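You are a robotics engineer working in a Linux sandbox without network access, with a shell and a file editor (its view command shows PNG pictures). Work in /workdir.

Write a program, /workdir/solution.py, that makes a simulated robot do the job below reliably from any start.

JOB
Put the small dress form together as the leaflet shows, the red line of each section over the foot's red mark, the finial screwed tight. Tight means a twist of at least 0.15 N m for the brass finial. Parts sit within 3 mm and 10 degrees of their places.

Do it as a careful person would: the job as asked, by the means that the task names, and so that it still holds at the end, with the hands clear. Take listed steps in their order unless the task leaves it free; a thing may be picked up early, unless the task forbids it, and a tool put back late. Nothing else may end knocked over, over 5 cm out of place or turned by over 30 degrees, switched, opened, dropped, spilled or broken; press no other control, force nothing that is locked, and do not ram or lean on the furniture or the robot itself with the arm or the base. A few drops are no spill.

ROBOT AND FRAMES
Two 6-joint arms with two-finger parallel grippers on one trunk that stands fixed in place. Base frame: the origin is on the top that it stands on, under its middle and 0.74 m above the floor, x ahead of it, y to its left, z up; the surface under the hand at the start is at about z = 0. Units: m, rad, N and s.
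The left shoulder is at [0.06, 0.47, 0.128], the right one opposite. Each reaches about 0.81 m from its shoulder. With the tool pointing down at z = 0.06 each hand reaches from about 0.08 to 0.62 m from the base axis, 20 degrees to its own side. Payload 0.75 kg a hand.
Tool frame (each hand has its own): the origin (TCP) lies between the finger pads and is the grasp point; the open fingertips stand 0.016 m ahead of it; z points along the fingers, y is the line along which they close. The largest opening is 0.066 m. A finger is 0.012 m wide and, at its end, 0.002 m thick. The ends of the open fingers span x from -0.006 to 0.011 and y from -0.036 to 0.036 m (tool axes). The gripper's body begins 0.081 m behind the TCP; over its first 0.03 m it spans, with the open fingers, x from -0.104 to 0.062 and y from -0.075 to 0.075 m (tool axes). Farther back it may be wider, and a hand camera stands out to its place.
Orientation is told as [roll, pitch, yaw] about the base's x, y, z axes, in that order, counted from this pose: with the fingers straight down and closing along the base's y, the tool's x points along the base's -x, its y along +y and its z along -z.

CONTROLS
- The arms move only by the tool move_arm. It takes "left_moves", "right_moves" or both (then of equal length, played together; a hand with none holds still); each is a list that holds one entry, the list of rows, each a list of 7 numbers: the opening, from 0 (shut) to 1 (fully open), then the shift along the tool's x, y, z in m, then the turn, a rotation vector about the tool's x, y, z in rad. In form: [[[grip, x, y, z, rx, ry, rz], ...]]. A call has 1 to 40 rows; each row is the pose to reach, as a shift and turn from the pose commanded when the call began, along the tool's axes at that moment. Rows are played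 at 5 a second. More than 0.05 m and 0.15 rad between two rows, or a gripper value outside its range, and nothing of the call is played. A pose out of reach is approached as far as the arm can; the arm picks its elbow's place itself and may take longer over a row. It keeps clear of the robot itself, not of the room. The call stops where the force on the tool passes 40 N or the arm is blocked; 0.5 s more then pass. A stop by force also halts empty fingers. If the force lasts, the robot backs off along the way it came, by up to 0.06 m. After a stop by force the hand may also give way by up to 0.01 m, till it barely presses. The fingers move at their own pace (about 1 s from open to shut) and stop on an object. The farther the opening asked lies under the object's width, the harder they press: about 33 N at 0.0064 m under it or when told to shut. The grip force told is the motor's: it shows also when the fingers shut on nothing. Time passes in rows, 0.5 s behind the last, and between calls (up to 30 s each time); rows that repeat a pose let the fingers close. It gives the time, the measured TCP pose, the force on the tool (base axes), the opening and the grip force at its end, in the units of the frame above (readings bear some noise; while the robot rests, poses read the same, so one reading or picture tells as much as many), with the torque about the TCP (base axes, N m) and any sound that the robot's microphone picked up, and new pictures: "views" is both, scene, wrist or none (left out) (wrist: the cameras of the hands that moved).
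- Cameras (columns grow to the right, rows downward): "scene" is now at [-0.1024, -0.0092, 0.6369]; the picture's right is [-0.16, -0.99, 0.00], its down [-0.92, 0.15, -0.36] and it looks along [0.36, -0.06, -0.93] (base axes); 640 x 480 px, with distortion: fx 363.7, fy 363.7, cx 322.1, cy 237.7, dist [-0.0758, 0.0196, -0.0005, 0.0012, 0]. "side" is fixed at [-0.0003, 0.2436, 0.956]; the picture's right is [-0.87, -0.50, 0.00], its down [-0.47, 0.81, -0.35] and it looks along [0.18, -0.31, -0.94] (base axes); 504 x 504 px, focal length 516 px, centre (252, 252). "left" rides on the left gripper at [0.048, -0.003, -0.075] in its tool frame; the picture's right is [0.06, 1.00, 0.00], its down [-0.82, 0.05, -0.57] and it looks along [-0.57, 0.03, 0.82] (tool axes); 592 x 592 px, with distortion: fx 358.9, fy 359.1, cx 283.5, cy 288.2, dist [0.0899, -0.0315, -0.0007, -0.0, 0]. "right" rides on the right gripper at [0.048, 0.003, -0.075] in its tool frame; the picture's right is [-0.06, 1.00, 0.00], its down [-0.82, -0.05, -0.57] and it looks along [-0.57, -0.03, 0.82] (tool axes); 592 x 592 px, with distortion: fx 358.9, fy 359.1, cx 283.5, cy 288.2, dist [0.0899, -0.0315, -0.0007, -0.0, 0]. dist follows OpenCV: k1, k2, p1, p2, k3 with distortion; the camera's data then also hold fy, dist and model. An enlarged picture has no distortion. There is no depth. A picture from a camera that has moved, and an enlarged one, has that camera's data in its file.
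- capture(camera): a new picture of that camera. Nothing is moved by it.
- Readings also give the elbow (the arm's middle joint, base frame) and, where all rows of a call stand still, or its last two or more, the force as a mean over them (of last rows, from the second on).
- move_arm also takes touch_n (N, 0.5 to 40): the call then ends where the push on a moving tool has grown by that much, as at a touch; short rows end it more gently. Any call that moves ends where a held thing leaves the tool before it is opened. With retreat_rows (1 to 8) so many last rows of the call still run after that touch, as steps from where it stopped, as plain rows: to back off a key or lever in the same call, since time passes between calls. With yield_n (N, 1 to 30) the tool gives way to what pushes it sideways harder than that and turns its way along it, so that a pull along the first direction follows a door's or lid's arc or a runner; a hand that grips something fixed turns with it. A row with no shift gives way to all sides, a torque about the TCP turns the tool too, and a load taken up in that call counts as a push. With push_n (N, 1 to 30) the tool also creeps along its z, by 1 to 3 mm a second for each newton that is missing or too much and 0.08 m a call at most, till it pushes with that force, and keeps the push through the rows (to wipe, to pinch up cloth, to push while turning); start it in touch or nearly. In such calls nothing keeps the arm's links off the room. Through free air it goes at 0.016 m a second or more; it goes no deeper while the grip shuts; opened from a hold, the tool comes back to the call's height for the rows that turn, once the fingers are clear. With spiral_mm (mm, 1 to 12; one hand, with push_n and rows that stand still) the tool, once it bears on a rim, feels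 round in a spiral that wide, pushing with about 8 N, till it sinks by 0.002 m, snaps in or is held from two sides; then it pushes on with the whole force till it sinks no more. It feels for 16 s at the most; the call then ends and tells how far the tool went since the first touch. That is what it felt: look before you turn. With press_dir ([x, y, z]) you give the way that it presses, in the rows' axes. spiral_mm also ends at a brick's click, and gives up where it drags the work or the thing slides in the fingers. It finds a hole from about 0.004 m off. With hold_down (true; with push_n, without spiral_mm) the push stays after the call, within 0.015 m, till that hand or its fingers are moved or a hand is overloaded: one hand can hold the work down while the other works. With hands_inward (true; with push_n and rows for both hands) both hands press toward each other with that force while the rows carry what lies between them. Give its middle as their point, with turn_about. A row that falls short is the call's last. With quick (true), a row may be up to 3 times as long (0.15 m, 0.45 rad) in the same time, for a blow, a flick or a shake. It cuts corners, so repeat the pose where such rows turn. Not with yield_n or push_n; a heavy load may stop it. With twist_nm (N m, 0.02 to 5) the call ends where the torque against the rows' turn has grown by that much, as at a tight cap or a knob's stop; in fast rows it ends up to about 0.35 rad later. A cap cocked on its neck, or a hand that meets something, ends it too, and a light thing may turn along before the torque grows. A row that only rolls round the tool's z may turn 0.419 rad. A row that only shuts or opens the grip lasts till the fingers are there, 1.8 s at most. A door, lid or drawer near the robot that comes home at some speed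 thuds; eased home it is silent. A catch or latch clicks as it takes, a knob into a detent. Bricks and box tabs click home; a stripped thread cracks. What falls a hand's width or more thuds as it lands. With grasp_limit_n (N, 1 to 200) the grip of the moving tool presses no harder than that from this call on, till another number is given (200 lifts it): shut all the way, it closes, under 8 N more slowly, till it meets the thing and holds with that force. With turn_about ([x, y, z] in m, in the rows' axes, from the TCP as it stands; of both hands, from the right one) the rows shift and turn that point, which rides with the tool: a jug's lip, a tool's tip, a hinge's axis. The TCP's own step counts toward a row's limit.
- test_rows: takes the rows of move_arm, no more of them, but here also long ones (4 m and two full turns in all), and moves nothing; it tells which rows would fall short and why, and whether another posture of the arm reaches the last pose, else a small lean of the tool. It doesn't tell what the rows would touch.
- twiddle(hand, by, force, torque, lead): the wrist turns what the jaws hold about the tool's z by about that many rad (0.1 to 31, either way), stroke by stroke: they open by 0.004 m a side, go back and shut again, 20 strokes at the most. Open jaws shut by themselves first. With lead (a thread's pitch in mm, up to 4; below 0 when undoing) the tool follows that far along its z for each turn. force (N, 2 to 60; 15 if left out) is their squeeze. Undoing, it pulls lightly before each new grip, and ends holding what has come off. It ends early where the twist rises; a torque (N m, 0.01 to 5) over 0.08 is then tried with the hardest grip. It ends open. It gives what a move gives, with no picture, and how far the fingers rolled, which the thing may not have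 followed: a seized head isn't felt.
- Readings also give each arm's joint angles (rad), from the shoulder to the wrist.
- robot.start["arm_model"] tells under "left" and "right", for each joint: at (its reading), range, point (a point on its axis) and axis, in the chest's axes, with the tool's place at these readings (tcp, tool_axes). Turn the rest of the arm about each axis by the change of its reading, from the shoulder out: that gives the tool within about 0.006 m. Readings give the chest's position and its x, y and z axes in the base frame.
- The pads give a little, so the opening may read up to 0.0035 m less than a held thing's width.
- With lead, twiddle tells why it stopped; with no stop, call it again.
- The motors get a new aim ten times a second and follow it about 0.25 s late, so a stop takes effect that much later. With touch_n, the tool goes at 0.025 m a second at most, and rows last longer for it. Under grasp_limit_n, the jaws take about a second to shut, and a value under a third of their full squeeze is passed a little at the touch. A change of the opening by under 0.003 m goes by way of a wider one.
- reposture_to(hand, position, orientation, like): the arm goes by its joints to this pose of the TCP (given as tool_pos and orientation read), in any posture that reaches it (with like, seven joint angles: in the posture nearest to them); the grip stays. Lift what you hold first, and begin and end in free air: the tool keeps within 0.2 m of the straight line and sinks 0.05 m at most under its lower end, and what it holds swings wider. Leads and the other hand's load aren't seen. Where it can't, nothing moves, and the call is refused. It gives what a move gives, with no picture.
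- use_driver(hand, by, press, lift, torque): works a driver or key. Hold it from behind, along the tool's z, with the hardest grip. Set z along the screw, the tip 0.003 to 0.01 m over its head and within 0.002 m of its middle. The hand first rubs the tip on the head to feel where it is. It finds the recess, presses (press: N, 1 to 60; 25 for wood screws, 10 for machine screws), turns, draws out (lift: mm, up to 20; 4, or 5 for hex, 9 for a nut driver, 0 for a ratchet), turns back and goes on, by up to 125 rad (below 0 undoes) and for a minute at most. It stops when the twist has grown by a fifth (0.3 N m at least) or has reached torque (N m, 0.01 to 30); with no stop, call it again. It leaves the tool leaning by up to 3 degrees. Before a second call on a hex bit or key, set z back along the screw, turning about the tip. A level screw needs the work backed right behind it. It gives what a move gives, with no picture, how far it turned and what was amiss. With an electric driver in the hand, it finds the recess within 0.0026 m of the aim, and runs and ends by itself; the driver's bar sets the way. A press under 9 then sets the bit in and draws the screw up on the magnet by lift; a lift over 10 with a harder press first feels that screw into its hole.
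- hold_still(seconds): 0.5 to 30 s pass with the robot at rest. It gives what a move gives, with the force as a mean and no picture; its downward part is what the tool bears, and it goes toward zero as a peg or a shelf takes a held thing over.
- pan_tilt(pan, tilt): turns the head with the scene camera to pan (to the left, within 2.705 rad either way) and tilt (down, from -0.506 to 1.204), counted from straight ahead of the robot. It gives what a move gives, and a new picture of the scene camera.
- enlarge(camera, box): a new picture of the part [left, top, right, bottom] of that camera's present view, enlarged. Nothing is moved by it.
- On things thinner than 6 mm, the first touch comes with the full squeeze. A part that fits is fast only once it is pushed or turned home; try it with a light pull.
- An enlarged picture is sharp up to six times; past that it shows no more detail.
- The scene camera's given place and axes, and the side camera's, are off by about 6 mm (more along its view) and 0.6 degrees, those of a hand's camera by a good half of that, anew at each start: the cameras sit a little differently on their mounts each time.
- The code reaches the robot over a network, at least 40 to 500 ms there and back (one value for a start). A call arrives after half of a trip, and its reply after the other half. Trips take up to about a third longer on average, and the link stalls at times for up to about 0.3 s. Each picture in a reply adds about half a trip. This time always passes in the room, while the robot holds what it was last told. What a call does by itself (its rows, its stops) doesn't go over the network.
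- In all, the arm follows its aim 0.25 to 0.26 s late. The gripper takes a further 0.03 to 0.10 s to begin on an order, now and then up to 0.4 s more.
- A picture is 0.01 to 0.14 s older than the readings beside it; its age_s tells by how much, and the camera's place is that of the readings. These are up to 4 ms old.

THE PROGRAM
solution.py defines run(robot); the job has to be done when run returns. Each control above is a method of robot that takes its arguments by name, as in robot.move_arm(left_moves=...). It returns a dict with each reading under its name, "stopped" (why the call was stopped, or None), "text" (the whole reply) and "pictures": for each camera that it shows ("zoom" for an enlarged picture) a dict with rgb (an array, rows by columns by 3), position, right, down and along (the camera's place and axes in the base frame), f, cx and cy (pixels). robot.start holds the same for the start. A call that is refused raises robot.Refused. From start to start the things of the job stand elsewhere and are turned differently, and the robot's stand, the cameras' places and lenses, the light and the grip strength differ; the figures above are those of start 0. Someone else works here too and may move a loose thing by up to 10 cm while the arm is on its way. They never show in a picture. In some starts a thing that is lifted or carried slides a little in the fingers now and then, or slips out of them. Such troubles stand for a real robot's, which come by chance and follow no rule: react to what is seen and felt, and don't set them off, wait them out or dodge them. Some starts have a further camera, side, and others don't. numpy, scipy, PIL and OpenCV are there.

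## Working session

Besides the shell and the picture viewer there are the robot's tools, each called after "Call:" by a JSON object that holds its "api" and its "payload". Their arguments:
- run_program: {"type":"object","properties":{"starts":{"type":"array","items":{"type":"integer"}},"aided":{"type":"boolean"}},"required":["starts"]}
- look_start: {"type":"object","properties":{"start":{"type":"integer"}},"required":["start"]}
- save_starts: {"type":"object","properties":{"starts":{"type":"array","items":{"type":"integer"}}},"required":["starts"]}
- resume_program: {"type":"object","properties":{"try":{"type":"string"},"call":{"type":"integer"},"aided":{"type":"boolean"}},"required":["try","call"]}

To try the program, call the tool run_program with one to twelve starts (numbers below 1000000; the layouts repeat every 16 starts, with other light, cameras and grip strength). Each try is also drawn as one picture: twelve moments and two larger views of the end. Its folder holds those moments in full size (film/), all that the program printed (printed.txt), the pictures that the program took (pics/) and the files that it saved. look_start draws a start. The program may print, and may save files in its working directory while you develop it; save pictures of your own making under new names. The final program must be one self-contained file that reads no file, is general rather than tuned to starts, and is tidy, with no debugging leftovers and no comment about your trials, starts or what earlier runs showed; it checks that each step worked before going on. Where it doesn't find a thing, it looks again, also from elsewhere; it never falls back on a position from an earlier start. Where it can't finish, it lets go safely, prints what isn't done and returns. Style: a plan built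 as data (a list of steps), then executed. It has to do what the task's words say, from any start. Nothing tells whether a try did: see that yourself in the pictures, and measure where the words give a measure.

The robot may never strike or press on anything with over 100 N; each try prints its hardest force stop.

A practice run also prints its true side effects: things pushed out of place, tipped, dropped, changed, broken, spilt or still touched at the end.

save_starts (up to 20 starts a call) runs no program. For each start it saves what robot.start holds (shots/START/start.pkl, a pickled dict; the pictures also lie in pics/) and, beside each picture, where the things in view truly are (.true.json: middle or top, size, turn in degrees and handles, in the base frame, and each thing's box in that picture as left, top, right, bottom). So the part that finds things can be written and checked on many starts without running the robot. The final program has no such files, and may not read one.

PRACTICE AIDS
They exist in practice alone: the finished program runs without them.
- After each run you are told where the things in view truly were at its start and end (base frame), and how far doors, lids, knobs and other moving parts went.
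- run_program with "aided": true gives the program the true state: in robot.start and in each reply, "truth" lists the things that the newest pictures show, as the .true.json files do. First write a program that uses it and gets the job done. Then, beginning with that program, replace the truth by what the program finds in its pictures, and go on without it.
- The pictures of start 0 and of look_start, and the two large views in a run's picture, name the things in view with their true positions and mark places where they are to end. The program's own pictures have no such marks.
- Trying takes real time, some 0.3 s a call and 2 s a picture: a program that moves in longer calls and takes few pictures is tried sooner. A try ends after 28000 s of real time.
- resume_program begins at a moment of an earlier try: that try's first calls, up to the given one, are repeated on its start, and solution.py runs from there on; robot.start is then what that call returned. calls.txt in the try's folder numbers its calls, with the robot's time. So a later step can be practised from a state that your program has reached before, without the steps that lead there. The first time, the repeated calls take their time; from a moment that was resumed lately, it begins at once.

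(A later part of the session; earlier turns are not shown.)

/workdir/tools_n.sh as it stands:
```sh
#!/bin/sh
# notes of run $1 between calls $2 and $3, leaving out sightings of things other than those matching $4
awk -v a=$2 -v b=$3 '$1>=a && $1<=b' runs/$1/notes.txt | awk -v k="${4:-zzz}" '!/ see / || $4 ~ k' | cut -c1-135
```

```bash
cd /workdir && cat src/p_form.py src/z_plan.py exp/wrap.py
```

```text
# ---------------------------------------------------------------- the dress form

TIGHT = 0.15  # N m
STROKE = 2.75  # rad of the last joint, either way


@dataclass
class Joint:
    """A part, what it goes onto, and the heights on that at which its underside enters and comes to rest."""
    part: str
    base: str
    entry: float
    seat: float

    @property
    def run(self):
        return self.entry - self.seat

    @property
    def rise(self):
        """How high over its seat the part is brought before it is lined up."""
        return self.run + (11 if self.part == "finial" else 20) * MM


class Builder(Worker):
    def __init__(self, robot):
        super().__init__(robot)
        self.foot, self.pole, self.entered = self.cell.foot, self.cell.pole, None

    def seats(self, joint):
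        return [self.things[joint.base].T @ pose(about_z(k * np.pi / 2), UP * joint.seat) for k in range(4)]

    def goals(self, joint):
        """The poses in which the part sits right."""
        return [T for T in self.seats(joint) if not len(SHAPES[joint.part].red) or T[:3, 0] @ self.foot.T[:3, 0] > 0.7]

    def nearest_goal(self, joint):
        return min(self.goals(joint), key=lambda goal: apart(goal, self.things[joint.part].T))

    def height_on(self, joint, play=3.5 * MM):
        """How high over its seat the part is, or None if it isn't in line with it."""
        miss = inverse(self.nearest_goal(joint)) @ self.things[joint.part].T
        if norm(miss[:2, 3]) < play and norm(turn_of(miss[:3, :3])) < 12 * DEG:
            return miss[2, 3]

    def seated(self, joint):
        thing, height = self.things[joint.part], self.height_on(joint)
        return thing.found and thing.parent is self.things[joint.base] and height is not None and abs(height) < 2.5 * MM

    def pin_on(self, joint, down):
        """Takes in that the part is on its base, to within their play, and perhaps all the way down."""
        thing, goal = self.things[joint.part], self.nearest_goal(joint)
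        self.belief.pin(thing, self.things[joint.base], goal, [0.4 * MM, 0.4 * MM, 0.3 * MM if down else 1],
                        np.array([0.9, 0.9, 2.5]) * DEG, thing.T)

    def loosen_stand(self, amount):
        """Allows for the foot having slid and the pole having rocked in it."""
        foot, pole = self.foot, self.pole
        self.belief.loosen(foot, np.array([1, 1, 0.02]) * amount * MM, np.array([0.02, 0.02, 0.7]) * amount * DEG, foot.T)
        if pole.parent is foot:
            self.belief.loosen(pole, 0.1 * MM, np.array([0.25, 0.25, 1]) * amount * DEG, foot.T @ pose(None, UP * 0.04))

    def stack(self):
        return self.cell.riding_on(self.foot)

    def line_up(self, hand, joint, from_head):
        """Measures the held part and what it goes onto."""
        cell, base = self.cell, self.things[joint.base]
        views = [self.check_hold(hand)]
        if from_head:
            views.append(cell.close_up(hand.held.middle, apply(base.T, UP * (joint.entry - 25 * MM))))
        seen = []
        for view in views:
            seen.append(cell.sight(view, base))
            cell.look(view, [t for t in self.stack() if t is not base] + [hand.held] * (view.camera is cell.scene))
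        if False in seen and True not in seen and from_head:
            raise Trouble(f"the {base.name} isn't where it was")

    def bring_over(self, hand, joint, yaw=0.0):
        """Brings the held part just over its entry. Returns the tool's pose as a function of its height over the seat."""
        thing, base = hand.held, self.things[joint.base]
        hold, room = Hold(hand, inverse(thing.local), hand.width), Room(self.cell, hand)
        options = cheapest([(hold.strain(goal, joint.rise) + apart(goal, thing.T), goal) for goal in self.goals(joint)],
                           lambda goal: hold.risk(room, shifted(goal, UP * 5 * MM), joint.rise - 5 * MM), 4)
        if not options:
            raise Trouble(f"the {thing.name} can't be fitted as it is held")
        seat = inverse(base.T) @ options[0][1] @ pose(about_z(yaw))

        def tool_at(height):
            return base.T @ shifted(seat, UP * height) @ inverse(thing.local)

        self.travel(hand, tool_at(joint.rise))
        self.line_up(hand, joint, from_head=True)
        hand.settle(tool_at(joint.run + 8 * MM), 2 * MM, 2, thing.local[:3, 3], [1, 1, 0.5])
        self.line_up(hand, joint, from_head=joint.part == "pole")
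        hand.settle(tool_at(joint.run + 4 * MM), 0.8 * MM, 5, thing.local[:3, 3], [1, 1, 0.3])
        return tool_at

    def slide_on(self, hand, joint):
        """Threads the held part, turned a little either way if it catches, and takes it down to its seat."""
        inside = max(joint.run - 20 * MM, 0)
        for yaw in (0, 6 * DEG, -6 * DEG):
            tool_at = self.bring_over(hand, joint, yaw)
            self.entered = joint
            hand.glide(tool_at(inside), 0.15, free=False)
            self.loosen_stand(1)
            self.line_up(hand, joint, from_head=False)
            height = self.height_on(joint, 5 * MM)
            if height is not None and height < inside + 4.5 * MM:
                break
            hand.glide(shifted(hand.T, UP * 30 * MM))
            self.entered = None
        else:
            raise Trouble(f"the {joint.part} doesn't go on")
        self.pin_on(joint, down=False)
        for _ in range(2):
            height = (inverse(self.nearest_goal(joint)) @ hand.held.T)[2, 3]
            if height > 1.5 * MM:
                hand.glide(tool_at(-0.5 * MM), 0.3, free=False)
        self.let_go(hand, self.things[joint.base])
        self.entered = None

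    def check_seat(self, hand, joint):
        """Raises unless the part that the hand has let go shows on its seat."""
        cell, thing = self.cell, self.things[joint.part]
        self.pin_on(joint, down=True)
        self.belief.loosen(thing, np.array([0.3, 0.3, 2]) * MM, 1 * DEG, thing.T)
        self.loosen_stand(2)
        near = cell.sight(cell.capture(hand), thing)
        self.withdraw(hand)
        view = cell.close_up(thing.middle, apply(self.things[joint.base].T, UP * joint.seat))
        cell.look(view, [other for other in self.stack() if other is not thing])
        if not cell.sight(view, thing) and not near:
            self.belief.attach(thing, None)
            thing.found = False
        if not self.seated(joint):
            raise Trouble(f"the {thing.name} doesn't sit on its place")
        self.pin_on(joint, down=True)

    def find_on_base(self, joint):
        """Looks whether a part that was lost has come to rest on its base."""
        thing, base = self.things[joint.part], self.things[joint.base]
        view, fits = self.cell.close_up(*(apply(base.T, UP * z) for z in (joint.seat, joint.entry + thing.shape.height))), []
        self.loosen_stand(2)
        self.cell.look(view, self.stack())
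        hiders = self.cell.hiders(view, thing)
        for seat, height in itertools.product(self.seats(joint), (0, joint.run - 12 * MM, joint.run)):
            T = shifted(seat, UP * height)
            sighting = view.fit(thing.shape, T, T, scatter(T, 1.5 * MM, 4 * DEG, T), hiders)
            fits.append((likeness(view, thing, sighting, hiders) - 0.05 * (height > 0), T))
        score, T = max(fits, key=lambda fit: fit[0])
        if score > 0.55:
            self.belief.put(thing, T, base)
            self.belief.loosen(thing, 1.5 * MM, 4 * DEG, T)
            thing.found, thing.front = True, 0.0
            self.cell.sight(view, thing)

    def locate(self, joint):
        thing = self.things[joint.part]
        if not thing.found and norm((thing.middle - self.foot.middle)[:2]) < 60 * MM:
            self.find_on_base(joint)
        self.check_table()
        if not thing.found:
            self.search(thing)
        self.confirm_front(thing)

    def fetch(self, joint):
        """Takes the part in a hold that can fit it, putting it down between holds as needed. Returns the hand."""
        thing = self.things[joint.part]
        for fair in (3.5, 5, 7, np.inf, np.inf):
            lift = Chooser.LIFT if thing.parent is None else (self.nearest_goal(joint) - thing.T)[2, 3] + joint.rise
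            chooser = Chooser(self.cell, thing, lift)
            hold, spot = chooser.choose(self.goals(joint), joint.rise, joint.part == "finial", fair)
            if hold is None:
                self.make_room(thing)
            else:
                self.pick(hold, thing, lift)
                if spot is None:
                    return hold.hand
                self.set_down(hold.hand, spot)
                self.withdraw(hold.hand)
            self.locate(joint)
        raise Trouble(f"no good hold on the {thing.name} was reached")

    def fit(self, joint):
        self.locate(joint)
        if not self.seated(joint):
            hand = self.fetch(joint)
            self.slide_on(hand, joint)
            self.check_seat(hand, joint)

    def stretch(self, joint, shift):
        """The joints' cost for the better hand of holding the part from straight above, were the stand shifted."""
        top = apply(self.pole.T, UP * (joint.seat + joint.rise + 22 * MM)) + shift
        return min(strain(hand.joints(pose(pointing(heading(top - hand.base[:3, 3]), 0), top))) for hand in self.hands)

    def bring_within_reach(self, joint):
        """Pushes the foot a little toward an arm, where neither can come at the top of the pole from straight above."""
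        self.check_table()
        if self.stretch(joint, 0) > 1.0:
            self.push(self.foot, lambda shift: self.stretch(joint, shift) + norm(shift) / 0.05 + 4 * (norm(shift) > 42 * MM))
            if self.stretch(joint, 0) > 1.5:
                raise Trouble("the top of the pole is still out of reach")

    def start_thread(self, hand, joint):
        """Sets the held finial on the stud with a light push."""
        thing = hand.held
        if angle_between(thing.T[:3, 2], -hand.T[:3, 2]) > 6 * DEG:
            raise Trouble(f"the {thing.name} sits askew in the fingers")
        for _ in range(3):
            tool_at = self.bring_over(hand, joint)
            hand.glide(tool_at(joint.run - 6 * MM), 0.15, free=False)
            self.loosen_stand(1)
            self.line_up(hand, joint, from_head=False)
            height = self.height_on(joint, 2.5 * MM)
            if height is not None and height < joint.run - 2.2 * MM:
                break
            hand.glide(shifted(hand.T, UP * 14 * MM))
        else:
            raise Trouble(f"the {thing.name} doesn't go on")
        self.pin_on(joint, down=False)
        self.belief.attach(thing, self.pole)
        hand.held = None

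    def over_finial(self, hand, joint):
        """The tool's pose, at its present roll, for gripping the finial on the stud."""
        T = self.things[joint.part].T
        return pose(swing(hand.T[:3, 2], -self.pole.T[:3, 2]) @ hand.T[:3, :3], apply(T, UP * 21 * MM))

    def grip_anew(self, hand, joint):
        """Opens, rolls back, makes sure that the finial is on the stud and between the fingers, and shuts."""
        thing = self.things[joint.part]
        hand.open_to(40 * MM)
        hand.roll_to(-STROKE)
        self.loosen_stand(1)
        self.belief.loosen(thing, np.array([0.2, 0.2, 1]) * MM, 0.5 * DEG, thing.T)
        if thing in self.cell.look(self.cell.capture(hand), self.stack()) or self.height_on(joint) is None:
            raise Trouble(f"the {thing.name} isn't on the stud")
        hand.settle(self.over_finial(hand, joint), 1.8 * MM, 3, weights=[1, 1, 0.7])
        hand.open_to(0)
        if not 20 * MM < hand.width < 28.5 * MM:
            raise Trouble(f"the fingers closed to {hand.width / MM:.0f} mm on the {thing.name}")

    def run_down(self, hand, joint):
        """Turns the finial stroke by stroke till it begins to resist."""
        for _ in range(14):
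            if hand.roll_to(STROKE, 1.5 * MM, twist_nm=0.12):
                return
            self.things[joint.part].nudge(np.r_[-UP * 0.9 * MM, 0, 0, 0])
            self.grip_anew(hand, joint)
        raise Trouble(f"the {joint.part} doesn't take on the thread")

    def tighten(self, hand, joint):
        """Turns on in small steps, bearing down so that the foot holds, till the twist is well over what is asked."""
        before, twists = self.foot.T, [0.08]
        for step in range(12):
            more = np.clip(3 * (1.5 * TIGHT - twists[-1]), 0.15, 0.35)
            regrip = hand.linkage.read[5] + more > STROKE
            if regrip:
                self.grip_anew(hand, joint)
            hand.roll_to(hand.linkage.read[5] + more, 3 * MM * (regrip or step == 0), 0.08)
            twists.append(hand.twist())
            self.loosen_stand(4)
            self.cell.look(self.cell.capture(hand), self.stack())
            if twists[-1] > 1.5 * TIGHT or angle_between(before[:3, 0], self.foot.T[:3, 0]) > 10 * DEG:
                break
        if max(twists) < 1.15 * TIGHT:
            raise Trouble(f"the {joint.part} took a twist of only {max(twists):.2f} N m")

    def screw_on(self, joint):
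        thing = self.things[joint.part]
        self.locate(joint)
        if thing.parent is self.pole and self.height_on(joint) is not None:
            hold = Chooser(self.cell, thing, 0).from_above()
            hand = hold.hand
            self.approach(hold, thing)
            self.grip_anew(hand, joint)
        else:
            hand = self.fetch(joint)
            self.start_thread(hand, joint)
        self.run_down(hand, joint)
        self.tighten(hand, joint)
        self.let_go(hand)
        self.check_seat(hand, joint)

    def recover(self):
        """Gets both hands empty and clear: a part that is on its way down stays there, another is put back."""
        entered, self.entered = self.entered, None
        for hand in self.hands:
            if hand.held and not entered:
                with suppress(Trouble):
                    self.put_back(hand)
            thing = hand.held
            if thing or hand.grip == 0 or any(norm(t.middle - hand.T[:3, 3]) < 25 * MM for t in self.cell.found()):
                with suppress(Trouble):
                    self.let_go(hand)
            for _ in range(3):
                with suppress(Trouble):
                    self.withdraw(hand)
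            if thing:
                thing.found = False


# ---------------------------------------------------------------- the plan

@dataclass
class Step:
    title: str
    skill: Callable
    arguments: tuple = ()


def on_pole(part, seat):
    return Joint(part, "pole", SHAPES["pole"].height, seat * MM)


PLAN = [
    Step("clear the view", Builder.clear_view),
    Step("look over the table", Builder.survey),
    Step("learn the left arm's errors", Builder.calibrate, ("left",)),
    Step("learn the right arm's errors", Builder.calibrate, ("right",)),
    Step("stand the pole in the foot", Builder.fit, (Joint("pole", "foot", 40 * MM, 10 * MM),)),
    Step("slide on the column", Builder.fit, (on_pole("column", 34),)),
    Step("slide on the hip section", Builder.fit, (on_pole("hip", 70),)),
    Step("slide on the waist section", Builder.fit, (on_pole("waist", 120),)),
    Step("slide on the bust section", Builder.fit, (on_pole("bust", 162),)),
    Step("slide on the neck piece", Builder.fit, (on_pole("neck", 233),)),
    Step("slide on the neck plate", Builder.fit, (on_pole("plate", 253),)),
    Step("bring the top of the pole within reach", Builder.bring_within_reach, (on_pole("finial", 262),)),
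    Step("screw the finial on", Builder.screw_on, (on_pole("finial", 262),)),
]
ATTEMPTS = 7


def carry_out(builder, step):
    for _ in range(ATTEMPTS):
        try:
            step.skill(builder, *step.arguments)
            return True
        except Trouble as trouble:
            print(f"Trying to {step.title}: {trouble}.")
            builder.recover()
    return False


def run(robot):
    builder = Builder(robot)
    for number, step in enumerate(PLAN):
        if not carry_out(builder, step):
            print("Not done: " + "; ".join(left.title for left in PLAN[number:]) + ".")
            return
    print("The dress form is put together.")


# ================================================================ development only
import pickle, time, traceback, sys
_LOG = {'replies': [], 'lines': []}
_T0 = time.time()
_TN={'foot':'iron foot','pole':'square pole','column':'wooden column','hip':'hip section','waist':'waist section','bust':'bust section','neck':'neck piece','plate':'neck plate','finial':'brass finial'}
def note(*a):
    _LOG['lines'].append('%3d ' % len(_LOG['replies']) + ' '.join(str(x) for x in a))
def _strip(r):
    return {k: ({c: {a: b for a, b in p.items() if a != 'rgb'} for c, p in v.items()} if k == 'pictures' else v) for k, v in r.items()}
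def _f(v, s=1000, d=1): return '(' + ' '.join('%.*f' % (d, x * s) for x in np.ravel(v)) + ')'
def _tw(t): return _f(t[:3]) + _f(t[3:], 57.3)
class Recorder:
    def __init__(s, robot):
        s._r, s.start, s.Refused = robot, robot.start, robot.Refused
        _LOG['start'] = _strip(robot.start)
    def __getattr__(s, name):
        def call(**k):
            try: r = getattr(s._r, name)(**k)
            except s.Refused as e:
                _LOG['replies'].append((name, k, {'refused': str(e)})); note(name, 'REFUSED', e); raise
            _LOG['replies'].append((name, k, _strip(r)))
            if r.get('stopped'): note(name, 'STOPPED', r['stopped'])
            if 'sound' in r.get('text', '').lower(): note('SOUND', [l for l in r['text'].split('\n') if 'sound' in l.lower()])
            return r
        return call
def _spy(cls, name, before=None, after=None):
    f = getattr(cls, name)
    def g(*a, **k):
        c = before(*a, **k) if before else None
        r = f(*a, **k)
        if after: after(c, r, *a, **k)
        return r
    setattr(cls, name, g)
_last = {}
def _fit_after(c, r, *a, **k): _last.setdefault('fits', []).append(r)
_spy(View, 'fit', after=_fit_after)
def _sight_before(cell, view, thing, *a, **k):
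    _last['fits'] = []; return inverse(view.camera.T) @ thing.T, cell.belief.doubt(thing, view.camera, thing.shape.middle)
def _sight_after(c, r, cell, view, thing, *a, **k):
    if _last['fits']:
        b = max(_last['fits'], key=lambda s: s.share); M = pose(None, thing.shape.middle)
        note('   see', 'scene' if view.camera is cell.scene else 'hand', thing.name, r, '%.2f n%d d%.1f' % (b.share, b.count, c[1] * 1000) + (' first %.2f' % _last['fits'][0].share if len(_last['fits']) > 1 else ''), _tw(twist_between(view.camera.T @ c[0] @ M, (thing.T if r else b.T) @ M)))
_spy(Cell, 'sight', _sight_before, _sight_after)
_spy(Cell, 'find', after=lambda c, r, cell, view, t: note('  find', t.name, t.found, _f(t.middle, d=0), 'tilt %.0f' % (angle_between(t.T[:3, 2], UP) / DEG)))
_spy(Cell, 'best_option', after=lambda c, r, cell, view, t: note('   cand', t.name, '%.2f' % r[0]))
def _follow_after(c, r, hand, lines, *a, **k):
    note('  move', hand.side, len(lines), 'to', _f(hand.T[:3, 3], d=0), 'err', _tw(twist_between(hand.shoulder.T @ tool_pose(lines[-1][-1]) @ hand.tool.local, hand.T)), 'F', _f(_LOG['replies'][-1][2][hand.side + '_ft_force'], 1, 0))
_spy(Hand, 'follow', after=_follow_after)
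_spy(Hand, 'open_to', after=lambda c, r, hand, w: note('  grip', hand.side, '%.1f -> %.1f' % (w * 1000, hand.width * 1000)))
_spy(Chooser, 'choose', after=lambda c, r, ch, *a, **k: note(' choose NONE') if r[0] is None else note(' choose', ch.thing.name, r[0].hand.side, 'angle %.0f' % (np.degrees(np.arccos(-r[0].grasp[2, 2])) * np.sign(1e-9 - r[0].grasp[2, 0])), _f(r[0].grasp[:3, 3]), 'direct' if r[1] is None else _f(r[1][:3, 3], d=0)))
for _c in (Worker, Builder):
    for _n in list(vars(_c)):
        if callable(vars(_c)[_n]) and _n not in ('__init__', 'travel', 'viewpoints', 'goals', 'seats', 'nearest_goal', 'height_on', 'pin_on', 'stack', 'loosen_stand', 'seated', 'view_from', 'withdraw', 'confirm_front', 'check_hold', 'locate', 'stretch', 'over_finial') and not isinstance(vars(_c)[_n], (staticmethod, type)):
            _spy(_c, _n, before=lambda self, *a, _n=_n, **k: (_last.update(builder=self), note(_n.upper(), *[getattr(x, 'name', getattr(x, 'side', getattr(x, 'part', ''))) for x in a], '%.0fs' % (time.time() - _T0))))
for _s in PLAN: _s.skill = getattr(Builder, _s.skill.__name__)
_spy(Builder, 'height_on', after=lambda c, r, b, j, *a: b.things[j.part].parent is not None and note('  height', j.part, _tw(twist_between(b.nearest_goal(j), b.things[j.part].T))))
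_spy(Worker, 'choose_push', after=lambda c, r, *a: note('  push', r[0].side, _f(r[1][:3, 3]), _f(r[1][:3, 2], 1), _f(r[2])))
_spy(Hand, 'twist', after=lambda c, r, h: note('  twist %.3f' % r, 'q5 %.2f' % h.linkage.read[5], _f(h.T[:3, 3])))
_spy(Hand, 'roll_to', after=lambda c, r, h, *a, **k: note('  roll', r, 'q5 %.2f' % h.linkage.read[5], _f(h.T[:3, 3])))
_spy(Cell, 'check_front', after=lambda c, r, cell, v, t, h: t.front < 40 and note('   front', t.name, '%.0f' % t.front))
_init = Trouble.__init__
Trouble.__init__ = lambda self, *a: (note('TROUBLE', *a), _init(self, *a))[1]
_run = run
def run(robot):
    try: _run(Recorder(robot))
    except Exception as e:
        note(traceback.format_exc()); print('EXC', repr(e)[:300])
        if (type(robot).__name__ == 'Replay'): raise
    finally:
        if not (type(robot).__name__ == 'Replay'):
            open('notes.txt', 'w').write('\n'.join(_LOG['lines']) + '\n'); pickle.dump(_LOG, open('log.pkl', 'wb'))
            print('calls', len(_LOG['replies']), 'real %.0fs' % (time.time() - _T0), 'cpu %.0fs' % time.process_time(), 'troubles', sum('TROUBLE' in l for l in _LOG['lines']))
# ---- snapshots for resume_program
import io, base64, zlib
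def _statics():
    d = {('shape', k): v for k, v in SHAPES.items()}
    d.update({('cls', k): v for k, v in globals().items() if isinstance(v, type) and v.__module__ == __name__})
    d.update({('looks', k): v for k, v in LOOKS.items()})
    return d
def snapshot(b):
    ids = {id(v): k for k, v in _statics().items()}; ids[id(b.cell.robot)] = ('robot', '')
    class P(pickle.Pickler):
        def persistent_id(s, o): return ids.get(id(o))
    lens = b.cell.lens
    if lens: b.cell.lens = dict(lens, rgb=np.zeros(lens['rgb'].shape[:2] + (0,), np.uint8))
    f = io.BytesIO(); P(f).dump(b); b.cell.lens = lens
    return zlib.compress(f.getvalue())
def restore(blob, robot):
    st = _statics(); st['robot', ''] = robot
    class U(pickle.Unpickler):
        def persistent_load(s, k): return st[tuple(k)]
    b = U(io.BytesIO(zlib.decompress(blob))).load(); _last['builder'] = b
    return b
_carry = carry_out
def carry_out(builder, step):
    _LOG.setdefault('snaps', {})[PLAN.index(step)] = (len(_LOG['replies']), snapshot(builder))
    return _carry(builder, step)
```

```bash
cd /workdir && for s in 33 34 35 40 42 44; do echo == $s; grep -n "TROUBLE" runs/016_start$s/notes.txt | cut -c1-110; done; cat exp/replay.py; cat exp/s1.py
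```

```text
== 33
584:262 TROUBLE the right hand has no free way
== 34
518:235 TROUBLE the neck doesn't go on
861:415 TROUBLE the left hand was stopped in row 5 (left hand): the held thing left the tool; the commanded po
866:417 TROUBLE the left hand has no free way
867:417 TROUBLE the left hand has no free way
868:417 TROUBLE the left hand has no free way
899:431 TROUBLE the finial isn't on the stud
904:433 TROUBLE the left hand has no free way
905:433 TROUBLE the left hand has no free way
906:433 TROUBLE the left hand has no free way
918:436 TROUBLE the left hand has no free way
920:436 TROUBLE the left hand has no free way
921:436 TROUBLE the left hand has no free way
922:436 TROUBLE the left hand has no free way
934:439 TROUBLE the left hand has no free way
936:439 TROUBLE the left hand has no free way
937:439 TROUBLE the left hand has no free way
938:439 TROUBLE the left hand has no free way
950:442 TROUBLE the left hand has no free way
952:442 TROUBLE the left hand has no free way
953:442 TROUBLE the left hand has no free way
954:442 TROUBLE the left hand has no free way
966:445 TROUBLE the left hand has no free way
968:445 TROUBLE the left hand has no free way
969:445 TROUBLE the left hand has no free way
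970:445 TROUBLE the left hand has no free way
982:448 TROUBLE the left hand has no free way
984:448 TROUBLE the left hand has no free way
985:448 TROUBLE the left hand has no free way
986:448 TROUBLE the left hand has no free way
== 35
394:167 TROUBLE the right hand has no free way
410:170 TROUBLE the right hand has no free way
== 40
371:163 TROUBLE the left hand has no free way
388:166 TROUBLE the left hand has no free way
671:296 TROUBLE the finial isn't where it was
== 42
263:114 TROUBLE the right hand has no free way
453:212 TROUBLE the right hand has no free way
469:215 TROUBLE the right hand has no free way
620:291 TROUBLE the right hand has no free way
648:304 TROUBLE the left hand was stopped in row 17 (left hand): the held thing left the tool; the commanded p
779:369 TROUBLE the finial has slipped out
868:412 TROUBLE the finial isn't found
953:452 TROUBLE the finial isn't found
1038:492 TROUBLE the finial isn't found
1123:532 TROUBLE the finial isn't found
1208:572 TROUBLE the finial isn't found
1293:612 TROUBLE the finial isn't found
== 44
478:218 TROUBLE the right hand has no free way
494:221 TROUBLE the right hand has no free way
510:224 TROUBLE the right hand has no free way
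679:301 TROUBLE the right hand has no free way
693:304 TROUBLE the right hand has no free way
707:307 TROUBLE the right hand has no free way
721:310 TROUBLE the right hand has no free way
735:313 TROUBLE the right hand has no free way
# usage: R=replay('runs/xxx',stop=N)  -> runs the present source on the logged replies up to call N; builder in _last['builder']
import sys,glob,json,pickle,os; sys.path.insert(0,'/workdir')
_src=''.join(open(f).read() for f in sorted(glob.glob('/workdir/src/*.py')))
if os.environ.get('OLD'): _src=open(os.environ['OLD']+'/solution.py').read()
else: _src+=(open(os.environ['EXTRA']).read() if os.environ.get('EXTRA') else '')+open('/workdir/exp/wrap.py').read()
open('/workdir/tmp/all.py','w').write(_src); exec(compile(_src,'/workdir/tmp/all.py','exec'))
exec('from tools_m'+open('/workdir/exp/dev.py').read().split('from tools_m')[1])
class Stop(BaseException): pass
class Replay:
    class Refused(Exception): pass
    def __init__(s,d,stop):
        s.d,s.stop,s.n=d,stop,0; s.log=pickle.load(open(d+'/log.pkl','rb')); s.files=sorted(glob.glob(d+'/pics/[0-9]*.png')); s.start=s.fill(s.log['start'],0)
    def fill(s,r,n):
        for c,p in r.get('pictures',{}).items(): f=next(f for f in s.files if f.endswith(c+'.png')); s.files.remove(f); p['rgb']=cv2.imread(f)[:,:,::-1].copy(); s.last=f
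        return r
    def __getattr__(s,name):
        def call(**k):
            if s.n>=min(s.stop,len(s.log['replies'])): raise Stop
            nm,kk,r=s.log['replies'][s.n]; s.n+=1
            if nm!=name or k.keys()!=kk.keys(): print('DIVERGED at',s.n,nm,name); raise Stop
            if 'refused' in r: s.skipped=s.__dict__.get('skipped',0)+1; raise s.Refused(r['refused'])
            return s.fill(r,s.n-s.__dict__.get('skipped',0))
        return call
VIEWS=[]
_spy(View,'__init__',after=lambda c,r,v,*a:(VIEWS.append(v),VIEWS.__delitem__(slice(0,-4))))
def replay(d,stop=10**6):
    try: run(Replay(d,stop))
    except Stop: pass
    return _last['builder']
def overlay(b,view,s=1):
    c=b.cell; im=None
    for t in c.found(): im=draw(view,[(t.shape,t.T)],c.hiders(view,t),s,im=im)
    return im
exec(open('exp/replay.py').read())
def load(n): return restore(base64.b64decode(open('tmp/snap_%s.b64'%n).read()),None)
for n,side in (('011_start11_209',1),('011_start16_314',0)):
    b=load(n); hand=b.hands[side]; thing=b.things['neck']; joint=on_pole('neck',233)
    print(n,hand.held, thing.parent is hand.tool)
    g=inverse(thing.local); print('grasp',_f(g[:3,3]),'angle',np.degrees(np.arccos(-g[2,2])),'width',hand.width)
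    hold=Hold(hand,g,hand.width); room=Room(b.cell,hand)
    for goal in b.goals(joint):
        tool=goal@g; q=hand.joints(tool); q2=hand.joints(shifted(tool,UP*joint.rise))
        print(' strain',hold.strain(goal,joint.rise), None if q is None else q.round(2), None if q2 is None else q2.round(2))
        if q is not None: print('    along',room.gap_along(tool,shifted(tool,UP*joint.rise),hold.width),'standoff',room.standoff(tool,hold.opening)[0])
```

```bash
cd /workdir && sed -n '560,600p' runs/016_start33/notes.txt | grep -v ' see ' | cut -c1-150; echo; sed -n '370,415p' runs/016_start35/notes.txt | grep -v ' see ' | cut -c1-150; echo; sed -n '660,760p' runs/016_start44/notes.txt | grep -v ' see ' | cut -c1-150
```

```text
254 CHECK_SEAT left plate 1094s
256   move left 1 to (331 470 279) err (0.7 -0.0 1.1)(0.2 -0.3 -0.1) F (1 1 1)
257   height plate (0.3 -0.3 0.3)(0.1 0.2 -0.3)
257 BRING_WITHIN_REACH finial 1103s
257 CHECK_TABLE 1103s
259 SCREW_ON finial 1105s
259 CHECK_TABLE 1105s
261 FETCH finial 1108s
261  choose finial right angle 0 (0.0 0.0 20.5) direct
261 PICK  finial  1110s
261 APPROACH  finial 1110s
262   grip right 44.6 -> 44.5
262 TROUBLE the right hand has no free way
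262 RECOVER 1132s
262 SCREW_ON finial 1132s
262 CHECK_TABLE 1132s
264 FETCH finial 1141s
264  choose finial right angle 0 (0.0 0.0 20.5) direct
264 PICK  finial  1142s
264 APPROACH  finial 1142s
265   grip right 44.6 -> 44.5
267   move right 2 to (70 -75 76) err (-0.7 0.7 0.5)(0.0 0.2 -0.0) F (-0 1 1)
269   move right 1 to (70 -76 21) err (0.2 -0.4 1.0)(0.1 -0.0 -0.2) F (1 1 0)
270   move right 1 to (70 -74 21) err (0.2 0.9 0.7)(0.4 -0.0 0.2) F (0 0 0)

161   move left 1 to (139 52 196) err (-0.4 -0.7 2.3)(-0.5 -0.1 0.3) F (2 -2 0)
161 CHECK_SEAT left waist 730s
162    front waist 31
163   move left 2 to (329 471 277) err (-1.4 0.6 -0.8)(-0.1 0.3 -0.4) F (-1 0 -2)
164   height waist (0.2 -0.2 0.8)(-0.0 0.2 0.6)
164 FIT bust 739s
164 CHECK_TABLE 739s
166 FETCH bust 743s
166  choose bust right angle 56 (-1.7 -4.2 27.1) direct
166 PICK  bust  744s
166 APPROACH  bust 744s
167   grip right 66.0 -> 66.0
167 TROUBLE the right hand has no free way
167 RECOVER 752s
167 FIT bust 752s
167 CHECK_TABLE 752s
169 FETCH bust 760s
169  choose bust right angle 56 (-1.7 -4.2 27.1) direct
169 PICK  bust  762s
169 APPROACH  bust 762s
170   grip right 66.0 -> 66.0
170 TROUBLE the right hand has no free way
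170 RECOVER 771s
170 FIT bust 771s
170 CHECK_TABLE 771s

295 CHECK_SEAT right neck 1202s
297   move right 1 to (329 -470 279) err (-0.5 -0.2 1.5)(0.2 0.1 -0.1) F (0 0 -2)
298   height neck (0.2 0.2 0.5)(-0.4 0.2 -0.8)
298 FIT plate 1210s
298 CHECK_TABLE 1210s
300 FETCH plate 1213s
300  choose plate right angle 15 (-1.1 -0.6 19.5) direct
300 PICK  plate  1216s
300 APPROACH  plate 1216s
301   grip right 49.9 -> 50.4
301 TROUBLE the right hand has no free way
301 RECOVER 1248s
301 FIT plate 1248s
301 CHECK_TABLE 1248s
303 FETCH plate 1257s
303  choose plate right angle 15 (-1.1 0.6 19.5) direct
303 PICK  plate  1259s
303 APPROACH  plate 1259s
304   grip right 50.0 -> 50.4
304 TROUBLE the right hand has no free way
304 RECOVER 1277s
304 FIT plate 1277s
304 CHECK_TABLE 1277s
306 FETCH plate 1286s
306  choose plate right angle 15 (-1.3 0.0 19.5) direct
306 PICK  plate  1287s
306 APPROACH  plate 1287s
307   grip right 49.9 -> 50.4
307 TROUBLE the right hand has no free way
307 RECOVER 1302s
307 FIT plate 1302s
307 CHECK_TABLE 1302s
309 FETCH plate 1312s
309  choose plate right angle 15 (-0.6 1.1 19.5) direct
309 PICK  plate  1314s
309 APPROACH  plate 1314s
310   grip right 49.9 -> 50.4
310 TROUBLE the right hand has no free way
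310 RECOVER 1329s
310 FIT plate 1329s
310 CHECK_TABLE 1329s
312 FETCH plate 1339s
312  choose plate right angle 15 (-0.6 -1.1 19.5) direct
312 PICK  plate  1342s
312 APPROACH  plate 1342s
313   grip right 50.0 -> 50.4
313 TROUBLE the right hand has no free way
313 RECOVER 1357s
313 FIT plate 1357s
313 CHECK_TABLE 1357s
315 FETCH plate 1365s
315  choose plate left angle 30 (-1.2 -2.2 20.1) direct
315 PICK  plate  1367s
315 APPROACH  plate 1367s
316   grip left 50.0 -> 50.0
317   move left 1 to (117 34 67) err (-1.6 1.4 -1.3)(0.1 -0.2 0.0) F (-1 -2 0)
319   move left 1 to (117 33 67) err (-1.7 0.4 -1.2)(0.1 0.1 0.1) F (-1 2 1)
320   move left 1 to (121 33 68) err (2.3 0.3 0.4)(-0.3 -0.1 -0.1) F (-0 0 -0)
321   move left 1 to (100 13 20) err (0.5 -0.0 0.4)(-0.1 0.2 -0.1) F (-2 2 -0)
322   grip left 0.0 -> 30.5
323   move left 1 to (97 13 58) err (-1.8 0.7 -3.4)(0.6 0.0 0.1) F (-0 0 -1)
324 SLIDE_ON left plate 1393s
324 BRING_OVER left plate  1393s
```

```bash
cd /workdir && sed -n '835,925p' runs/016_start34/notes.txt | cut -c1-150
```

```text
399    see hand bust True 0.77 n93 d5.0 (-0.1 -0.5 0.2)(0.0 0.2 -0.2)
399    see hand hip True 0.90 n45 d1.3 (0.5 0.5 -0.1)(0.3 -0.2 -0.1)
399    see hand plate True 0.90 n56 d0.5 (0.1 0.1 -0.0)(-0.0 0.0 -0.0)
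399    see hand finial True 0.79 n57 d0.4 (0.2 0.2 -0.0)(-0.0 0.1 -0.0)
400   roll False q5 1.13 (214.0 58.4 292.5)
403   twist 0.150 q5 1.14 (214.0 58.4 292.5)
404    see hand foot None 0.39 n81 d4.1 (1.7 1.5 -0.2)(-0.1 -0.0 -0.0)
404    see hand bust True 0.70 n90 d5.0 (-0.1 -0.5 0.1)(-0.1 -0.0 -0.4)
404    see hand hip True 0.97 n44 d1.3 (0.2 0.6 -0.1)(0.3 -0.1 0.1)
404    see hand plate True 0.92 n55 d0.4 (0.0 0.1 -0.0)(-0.0 0.0 -0.0)
404    see hand finial True 0.96 n62 d0.4 (0.1 0.3 0.1)(-0.0 -0.1 -0.1)
405   roll False q5 1.36 (215.4 58.4 292.5)
408   twist 0.096 q5 1.36 (215.1 58.5 292.5)
409    see hand foot True 0.46 n82 d4.1 (1.4 1.7 -0.2)(-0.1 0.0 -0.0)
409    see hand bust True 0.65 n71 d3.1 (-2.4 -2.6 -0.1)(0.8 -0.8 1.1)
409    see hand hip True 1.00 n39 d0.5 (-0.7 -0.5 0.0)(-0.2 0.2 -0.0)
409    see hand plate True 0.86 n49 d0.5 (0.2 0.3 -0.1)(-0.1 0.1 -0.1)
409    see hand finial True 0.94 n63 d0.4 (0.2 0.3 0.1)(-0.1 -0.1 -0.1)
410   roll False q5 1.70 (214.7 58.2 292.6)
413   twist 0.024 q5 1.71 (214.5 58.5 292.8)
414    see hand foot None 0.45 n74 d4.1 (0.9 0.3 -0.3)(-0.1 -0.1 0.0)
414    see hand bust True 0.47 n52 d5.0 (-4.8 -0.8 -0.1)(0.0 -0.8 6.6)
414    see hand hip True 0.80 n41 d1.4 (1.5 -0.1 -0.0)(-0.1 -0.7 -0.1)
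414    see hand plate True 0.77 n37 d0.6 (-0.1 0.2 0.1)(-0.1 -0.1 0.0)
414    see hand finial True 0.61 n65 d0.5 (-0.0 0.1 0.2)(-0.1 -0.1 0.1)
415 move_arm STOPPED stopped in row 5 (left hand): the held thing left the tool; the commanded pose is now the measured one
415 TROUBLE the left hand was stopped in row 5 (left hand): the held thing left the tool; the commanded pose is now the measured one
415 RECOVER 1731s
415 LET_GO left 1731s
416   grip left 66.0 -> 66.0
417   move left 1 to (215 62 335) err (-1.0 1.1 1.6)(-0.3 0.1 0.0) F (-2 4 -4)
417 TROUBLE the left hand has no free way
417 TROUBLE the left hand has no free way
417 TROUBLE the left hand has no free way
417 SCREW_ON finial 1747s
417 CHECK_TABLE 1747s
419    see scene foot True 0.70 n122 d0.8 (-0.3 -0.8 -0.0)(-0.0 -0.0 -1.1)
419    see scene section board True 0.85 n193 d0.3 (0.0 0.0 -0.0)(-0.0 -0.0 -0.0)
419    see scene pole board True 0.90 n186 d0.3 (0.0 -0.0 -0.1)(0.0 -0.0 0.0)
419   height finial (0.3 0.5 0.4)(0.4 -0.2 0.0)
419 APPROACH  finial 1755s
420   grip left 44.7 -> 45.0
421   move left 2 to (215 104 297) err (1.2 -2.2 -4.9)(0.6 0.2 -0.2) F (1 -3 2)
422    see hand finial True 0.80 n99 d0.6 first 0.13 (8.4 2.3 -0.9)(-1.0 2.3 4.5)
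422    see hand foot True 0.71 n84 d0.7 (0.2 0.2 -0.0)(-0.0 0.0 -0.0)
422    see hand bust None 0.03 n64 d0.5 (0.8 -0.9 0.2)(-0.4 -0.3 0.3)
422    see hand hip True 0.47 n67 d0.5 (0.8 0.7 -0.3)(0.1 -0.0 -0.4)
422    see hand plate False 0.04 n92 d0.5 (-0.3 0.1 -0.1)(0.0 -0.1 0.1)
422    see hand section board True 0.93 n107 d0.5 (-0.2 -0.1 0.1)(-0.0 0.0 -0.0)
422    see hand pole board True 0.85 n62 d0.7 (-0.4 0.1 -0.0)(-0.0 0.0 -0.1)
423   move left 1 to (219 107 297) err (1.0 -1.5 -4.0)(0.2 0.1 -0.0) F (0 -0 -1)
424   move left 1 to (218 107 299) err (0.8 -2.0 -2.0)(-0.1 -0.1 -0.1) F (1 -2 2)
425   move left 1 to (213 59 291) err (0.0 -0.5 -2.3)(0.0 0.1 -0.0) F (1 -2 2)
426   move left 1 to (213 58 293) err (0.0 -0.8 -0.6)(-0.1 -0.0 -0.1) F (0 -2 2)
427   move left 1 to (213 58 292) err (0.3 -1.0 -1.3)(-0.1 -0.1 0.3) F (2 -4 2)
428   move left 1 to (212 59 295) err (-0.2 -0.1 1.8)(-0.2 -0.1 0.2) F (1 -2 2)
428 GRIP_ANEW left finial 1776s
429   grip left 40.0 -> 40.0
430   roll False q5 -2.74 (212.5 58.4 292.6)
431    see hand foot True 0.89 n94 d1.2 (-0.3 -0.8 0.0)(-0.0 0.0 -0.4)
431    see hand bust True 0.69 n131 d1.0 (5.2 1.4 0.1)(-0.4 1.5 -1.3)
431    see hand hip True 0.88 n17 d0.5 (-0.1 -0.1 -0.1)(-0.1 0.0 -0.1)
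431    see hand plate False 0.42 n130 d0.5 (0.9 0.1 -0.1)(0.0 0.0 -1.1)
431    see hand finial False 0.72 n108 d1.2 (-5.6 -1.4 0.1)(-1.6 -1.2 1.9)
431 TROUBLE the finial isn't on the stud
431 RECOVER 1781s
431 LET_GO left 1781s
432   grip left 40.0 -> 40.0
433   move left 1 to (212 59 332) err (-0.1 0.0 -1.2)(-0.0 0.0 0.1) F (-2 4 -3)
433 TROUBLE the left hand has no free way
433 TROUBLE the left hand has no free way
433 TROUBLE the left hand has no free way
433 SCREW_ON finial 1788s
433 CHECK_TABLE 1788s
435    see scene foot True 0.70 n121 d0.6 (-0.8 0.0 -0.1)(-0.0 -0.0 0.3)
435    see scene section board True 0.86 n191 d0.2 (0.0 0.0 -0.0)(-0.0 -0.0 -0.0)
435    see scene pole board True 0.91 n187 d0.3 (0.0 -0.0 -0.1)(0.0 -0.0 0.0)
435   height finial (6.3 1.6 -0.4)(-0.4 2.0 4.7)
435 FETCH finial 1792s
435  choose finial left angle 0 (-0.0 0.0 20.5) direct
435 PICK  finial  1798s
435 APPROACH  finial 1798s
436   grip left 44.7 -> 45.0
436 TROUBLE the left hand has no free way
436 RECOVER 1804s
436 TROUBLE the left hand has no free way
436 TROUBLE the left hand has no free way
436 TROUBLE the left hand has no free way
436 SCREW_ON finial 1808s
436 CHECK_TABLE 1808s
438    see scene foot True 0.72 n121 d0.4 (-0.1 0.0 -0.0)(-0.0 -0.0 0.1)
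```

```bash
cd /workdir && ./tools_n.sh 016_start34 335 415 'finial|foot' | grep -v "front" | head -150; cat runs/016_start34/printed.txt | tail -30
```

```text
335   move left 1 to (216 56 293) err (0.0 0.1 2.4)(-0.5 -0.2 0.1) F (-1 1 -1)
335 LINE_UP left finial 1426s
336    see hand finial True 0.72 n60 d1.1 first 0.66 (0.0 -0.0 0.3)(0.2 -0.0 -0.0)
336    see hand foot True 0.80 n60 d1.1 (-0.1 -0.1 0.0)(-0.0 -0.0 0.0)
336   height finial (-0.5 0.5 6.9)(-0.4 -0.4 0.2)
336 RUN_DOWN left finial 1430s
337   roll False q5 2.74 (215.3 55.8 292.7)
337 GRIP_ANEW left finial 1438s
338   grip left 40.0 -> 40.3
339   roll False q5 -2.74 (215.9 55.9 290.6)
340    see hand foot True 0.88 n101 d1.3 (0.4 -0.2 -0.0)(-0.0 -0.0 -0.0)
340    see hand finial True 0.82 n128 d1.1 (0.2 -0.6 -0.1)(0.5 0.2 -0.0)
340   height finial (-0.1 0.1 5.6)(0.1 -0.1 0.0)
341   move left 1 to (213 58 301) err (-0.6 0.1 1.7)(-0.1 -0.1 -0.0) F (1 -4 3)
342   grip left 0.0 -> 25.7
343   roll False q5 2.73 (213.2 57.8 299.8)
343 GRIP_ANEW left finial 1460s
344   grip left 40.0 -> 39.8
345   roll False q5 -2.74 (213.4 58.3 299.1)
346    see hand foot True 0.85 n99 d1.3 (-0.2 -0.0 -0.0)(0.0 0.0 0.1)
346    see hand finial True 0.77 n108 d1.1 (0.1 -0.5 0.5)(0.3 0.0 -0.1)
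346   height finial (-0.1 -0.2 5.1)(0.3 -0.1 0.0)
347   grip left 0.0 -> 25.5
348   roll False q5 2.74 (213.4 58.0 297.8)
348 GRIP_ANEW left finial 1481s
349   grip left 40.0 -> 39.5
350   roll False q5 -2.74 (213.3 58.5 297.5)
351    see hand foot True 0.89 n93 d1.3 (-0.0 0.2 -0.0)(0.0 0.0 0.2)
351    see hand finial True 0.77 n111 d1.1 (-0.0 -0.3 0.2)(0.2 -0.0 -0.0)
351   height finial (-0.1 -0.3 4.4)(0.4 -0.2 -0.0)
352   grip left 0.0 -> 25.7
353   roll False q5 2.73 (213.0 58.6 297.0)
353 GRIP_ANEW left finial 1500s
354   grip left 40.0 -> 39.8
355   roll False q5 -2.74 (213.1 58.1 295.6)
356    see hand foot True 0.86 n97 d1.3 (-0.4 -0.5 -0.0)(-0.0 0.0 -0.0)
356    see hand finial True 0.83 n112 d1.1 (0.0 -0.1 0.1)(0.1 0.0 0.0)
356   height finial (-0.1 -0.4 3.6)(0.5 -0.1 -0.0)
357   grip left 0.0 -> 25.5
358   roll False q5 2.73 (213.0 58.4 294.7)
358 GRIP_ANEW left finial 1522s
359   grip left 40.0 -> 39.5
360   roll False q5 -2.74 (213.2 58.5 295.0)
361    see hand foot True 0.87 n94 d1.3 (0.5 0.1 -0.0)(0.0 -0.0 0.2)
361    see hand finial True 0.81 n112 d1.1 (0.0 -0.1 -0.1)(-0.0 0.0 -0.0)
361   height finial (-0.1 -0.4 2.5)(0.5 -0.1 -0.0)
362   grip left 0.0 -> 25.7
363   roll False q5 2.73 (213.1 58.2 294.4)
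363 GRIP_ANEW left finial 1542s
364   grip left 40.0 -> 39.8
365   roll False q5 -2.74 (213.4 58.1 293.9)
366    see hand foot True 0.89 n94 d1.3 (-0.1 -0.1 -0.0)(0.0 0.0 -0.2)
366    see hand finial True 0.81 n111 d1.1 (0.0 -0.1 0.1)(-0.0 0.0 0.0)
366   height finial (-0.0 -0.5 1.7)(0.5 -0.1 -0.0)
367   grip left 0.0 -> 25.5
368   roll False q5 2.73 (212.7 58.3 293.1)
368 GRIP_ANEW left finial 1564s
369   grip left 40.0 -> 39.5
370   roll False q5 -2.74 (213.0 58.4 291.7)
371    see hand foot True 0.85 n95 d1.3 (0.2 -0.4 -0.0)(-0.0 -0.0 0.1)
371    see hand finial True 0.81 n113 d1.1 (0.0 -0.0 0.1)(0.0 -0.0 0.1)
371   height finial (-0.0 -0.5 1.0)(0.5 -0.1 0.0)
372   move left 1 to (213 57 294) err (-0.2 -0.4 -0.7)(-0.1 0.1 0.0) F (0 -0 0)
373   grip left 0.0 -> 25.7
374 move_arm STOPPED stopped in row 7 (left hand): the torque grew by the amount asked; the commanded pose is now the measured one
374   roll True q5 -0.45 (213.6 57.8 293.9)
374 TIGHTEN left finial 1584s
375   roll False q5 -0.12 (213.9 57.5 293.0)
378   twist 0.087 q5 -0.11 (213.7 57.9 293.0)
379    see hand foot True 0.66 n69 d4.1 (-0.3 1.1 0.0)(0.0 -0.0 0.0)
379    see hand finial True 0.69 n64 d0.6 (0.0 0.4 0.1)(-0.2 -0.1 -0.0)
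380   roll False q5 0.22 (213.6 58.0 292.8)
383   twist 0.093 q5 0.23 (213.3 58.1 292.7)
384    see hand foot True 0.64 n74 d4.1 (-0.1 -0.2 0.0)(0.0 0.0 -0.0)
384    see hand finial True 0.72 n56 d0.5 (0.3 0.8 -0.0)(-0.2 0.4 0.3)
385   roll False q5 0.55 (213.4 58.1 292.6)
388   twist 0.120 q5 0.56 (213.4 58.2 292.6)
389    see hand foot None 0.31 n82 d4.1 (1.5 1.2 -0.0)(0.0 0.1 0.0)
389    see hand finial True 0.93 n57 d0.4 (0.2 0.5 0.1)(0.0 -0.0 -0.0)
390   roll False q5 0.85 (213.8 58.4 292.6)
393   twist 0.170 q5 0.86 (213.8 58.3 292.6)
394    see hand foot None 0.37 n79 d4.1 (1.9 0.2 0.1)(-0.0 0.1 -0.0)
394    see hand finial True 0.77 n56 d0.4 (0.2 0.4 -0.1)(-0.2 0.1 -0.1)
395   roll False q5 1.00 (214.0 58.2 292.5)
398   twist 0.177 q5 1.01 (214.0 58.2 292.5)
399    see hand foot None 0.38 n82 d4.1 (2.0 2.0 -0.1)(-0.0 0.1 -0.0)
399    see hand finial True 0.79 n57 d0.4 (0.2 0.2 -0.0)(-0.0 0.1 -0.0)
400   roll False q5 1.13 (214.0 58.4 292.5)
403   twist 0.150 q5 1.14 (214.0 58.4 292.5)
404    see hand foot None 0.39 n81 d4.1 (1.7 1.5 -0.2)(-0.1 -0.0 -0.0)
404    see hand finial True 0.96 n62 d0.4 (0.1 0.3 0.1)(-0.0 -0.1 -0.1)
405   roll False q5 1.36 (215.4 58.4 292.5)
408   twist 0.096 q5 1.36 (215.1 58.5 292.5)
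409    see hand foot True 0.46 n82 d4.1 (1.4 1.7 -0.2)(-0.1 0.0 -0.0)
409    see hand finial True 0.94 n63 d0.4 (0.2 0.3 0.1)(-0.1 -0.1 -0.1)
410   roll False q5 1.70 (214.7 58.2 292.6)
413   twist 0.024 q5 1.71 (214.5 58.5 292.8)
414    see hand foot None 0.45 n74 d4.1 (0.9 0.3 -0.3)(-0.1 -0.1 0.0)
414    see hand finial True 0.61 n65 d0.5 (-0.0 0.1 0.2)(-0.1 -0.1 0.1)
415 move_arm STOPPED stopped in row 5 (left hand): the held thing left the tool; the commanded pose is now the measured one
415 TROUBLE the left hand was stopped in row 5 (left hand): the held thing left the tool; the commanded pose is now the measured one
415 RECOVER 1731s
415 LET_GO left 1731s
Trying to slide on the neck piece: the neck doesn't go on.
Trying to screw the finial on: the left hand was stopped in row 5 (left hand): the held thing left the tool; the commanded pose is now the measured one.
Trying to screw the finial on: the finial isn't on the stud.
Trying to screw the finial on: the left hand has no free way.
Trying to screw the finial on: the left hand has no free way.
Trying to screw the finial on: the left hand has no free way.
Trying to screw the finial on: the left hand has no free way.
Trying to screw the finial on: the left hand has no free way.
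Not done: screw the finial on.
calls 448 real 1880s cpu 210s troubles 29
```

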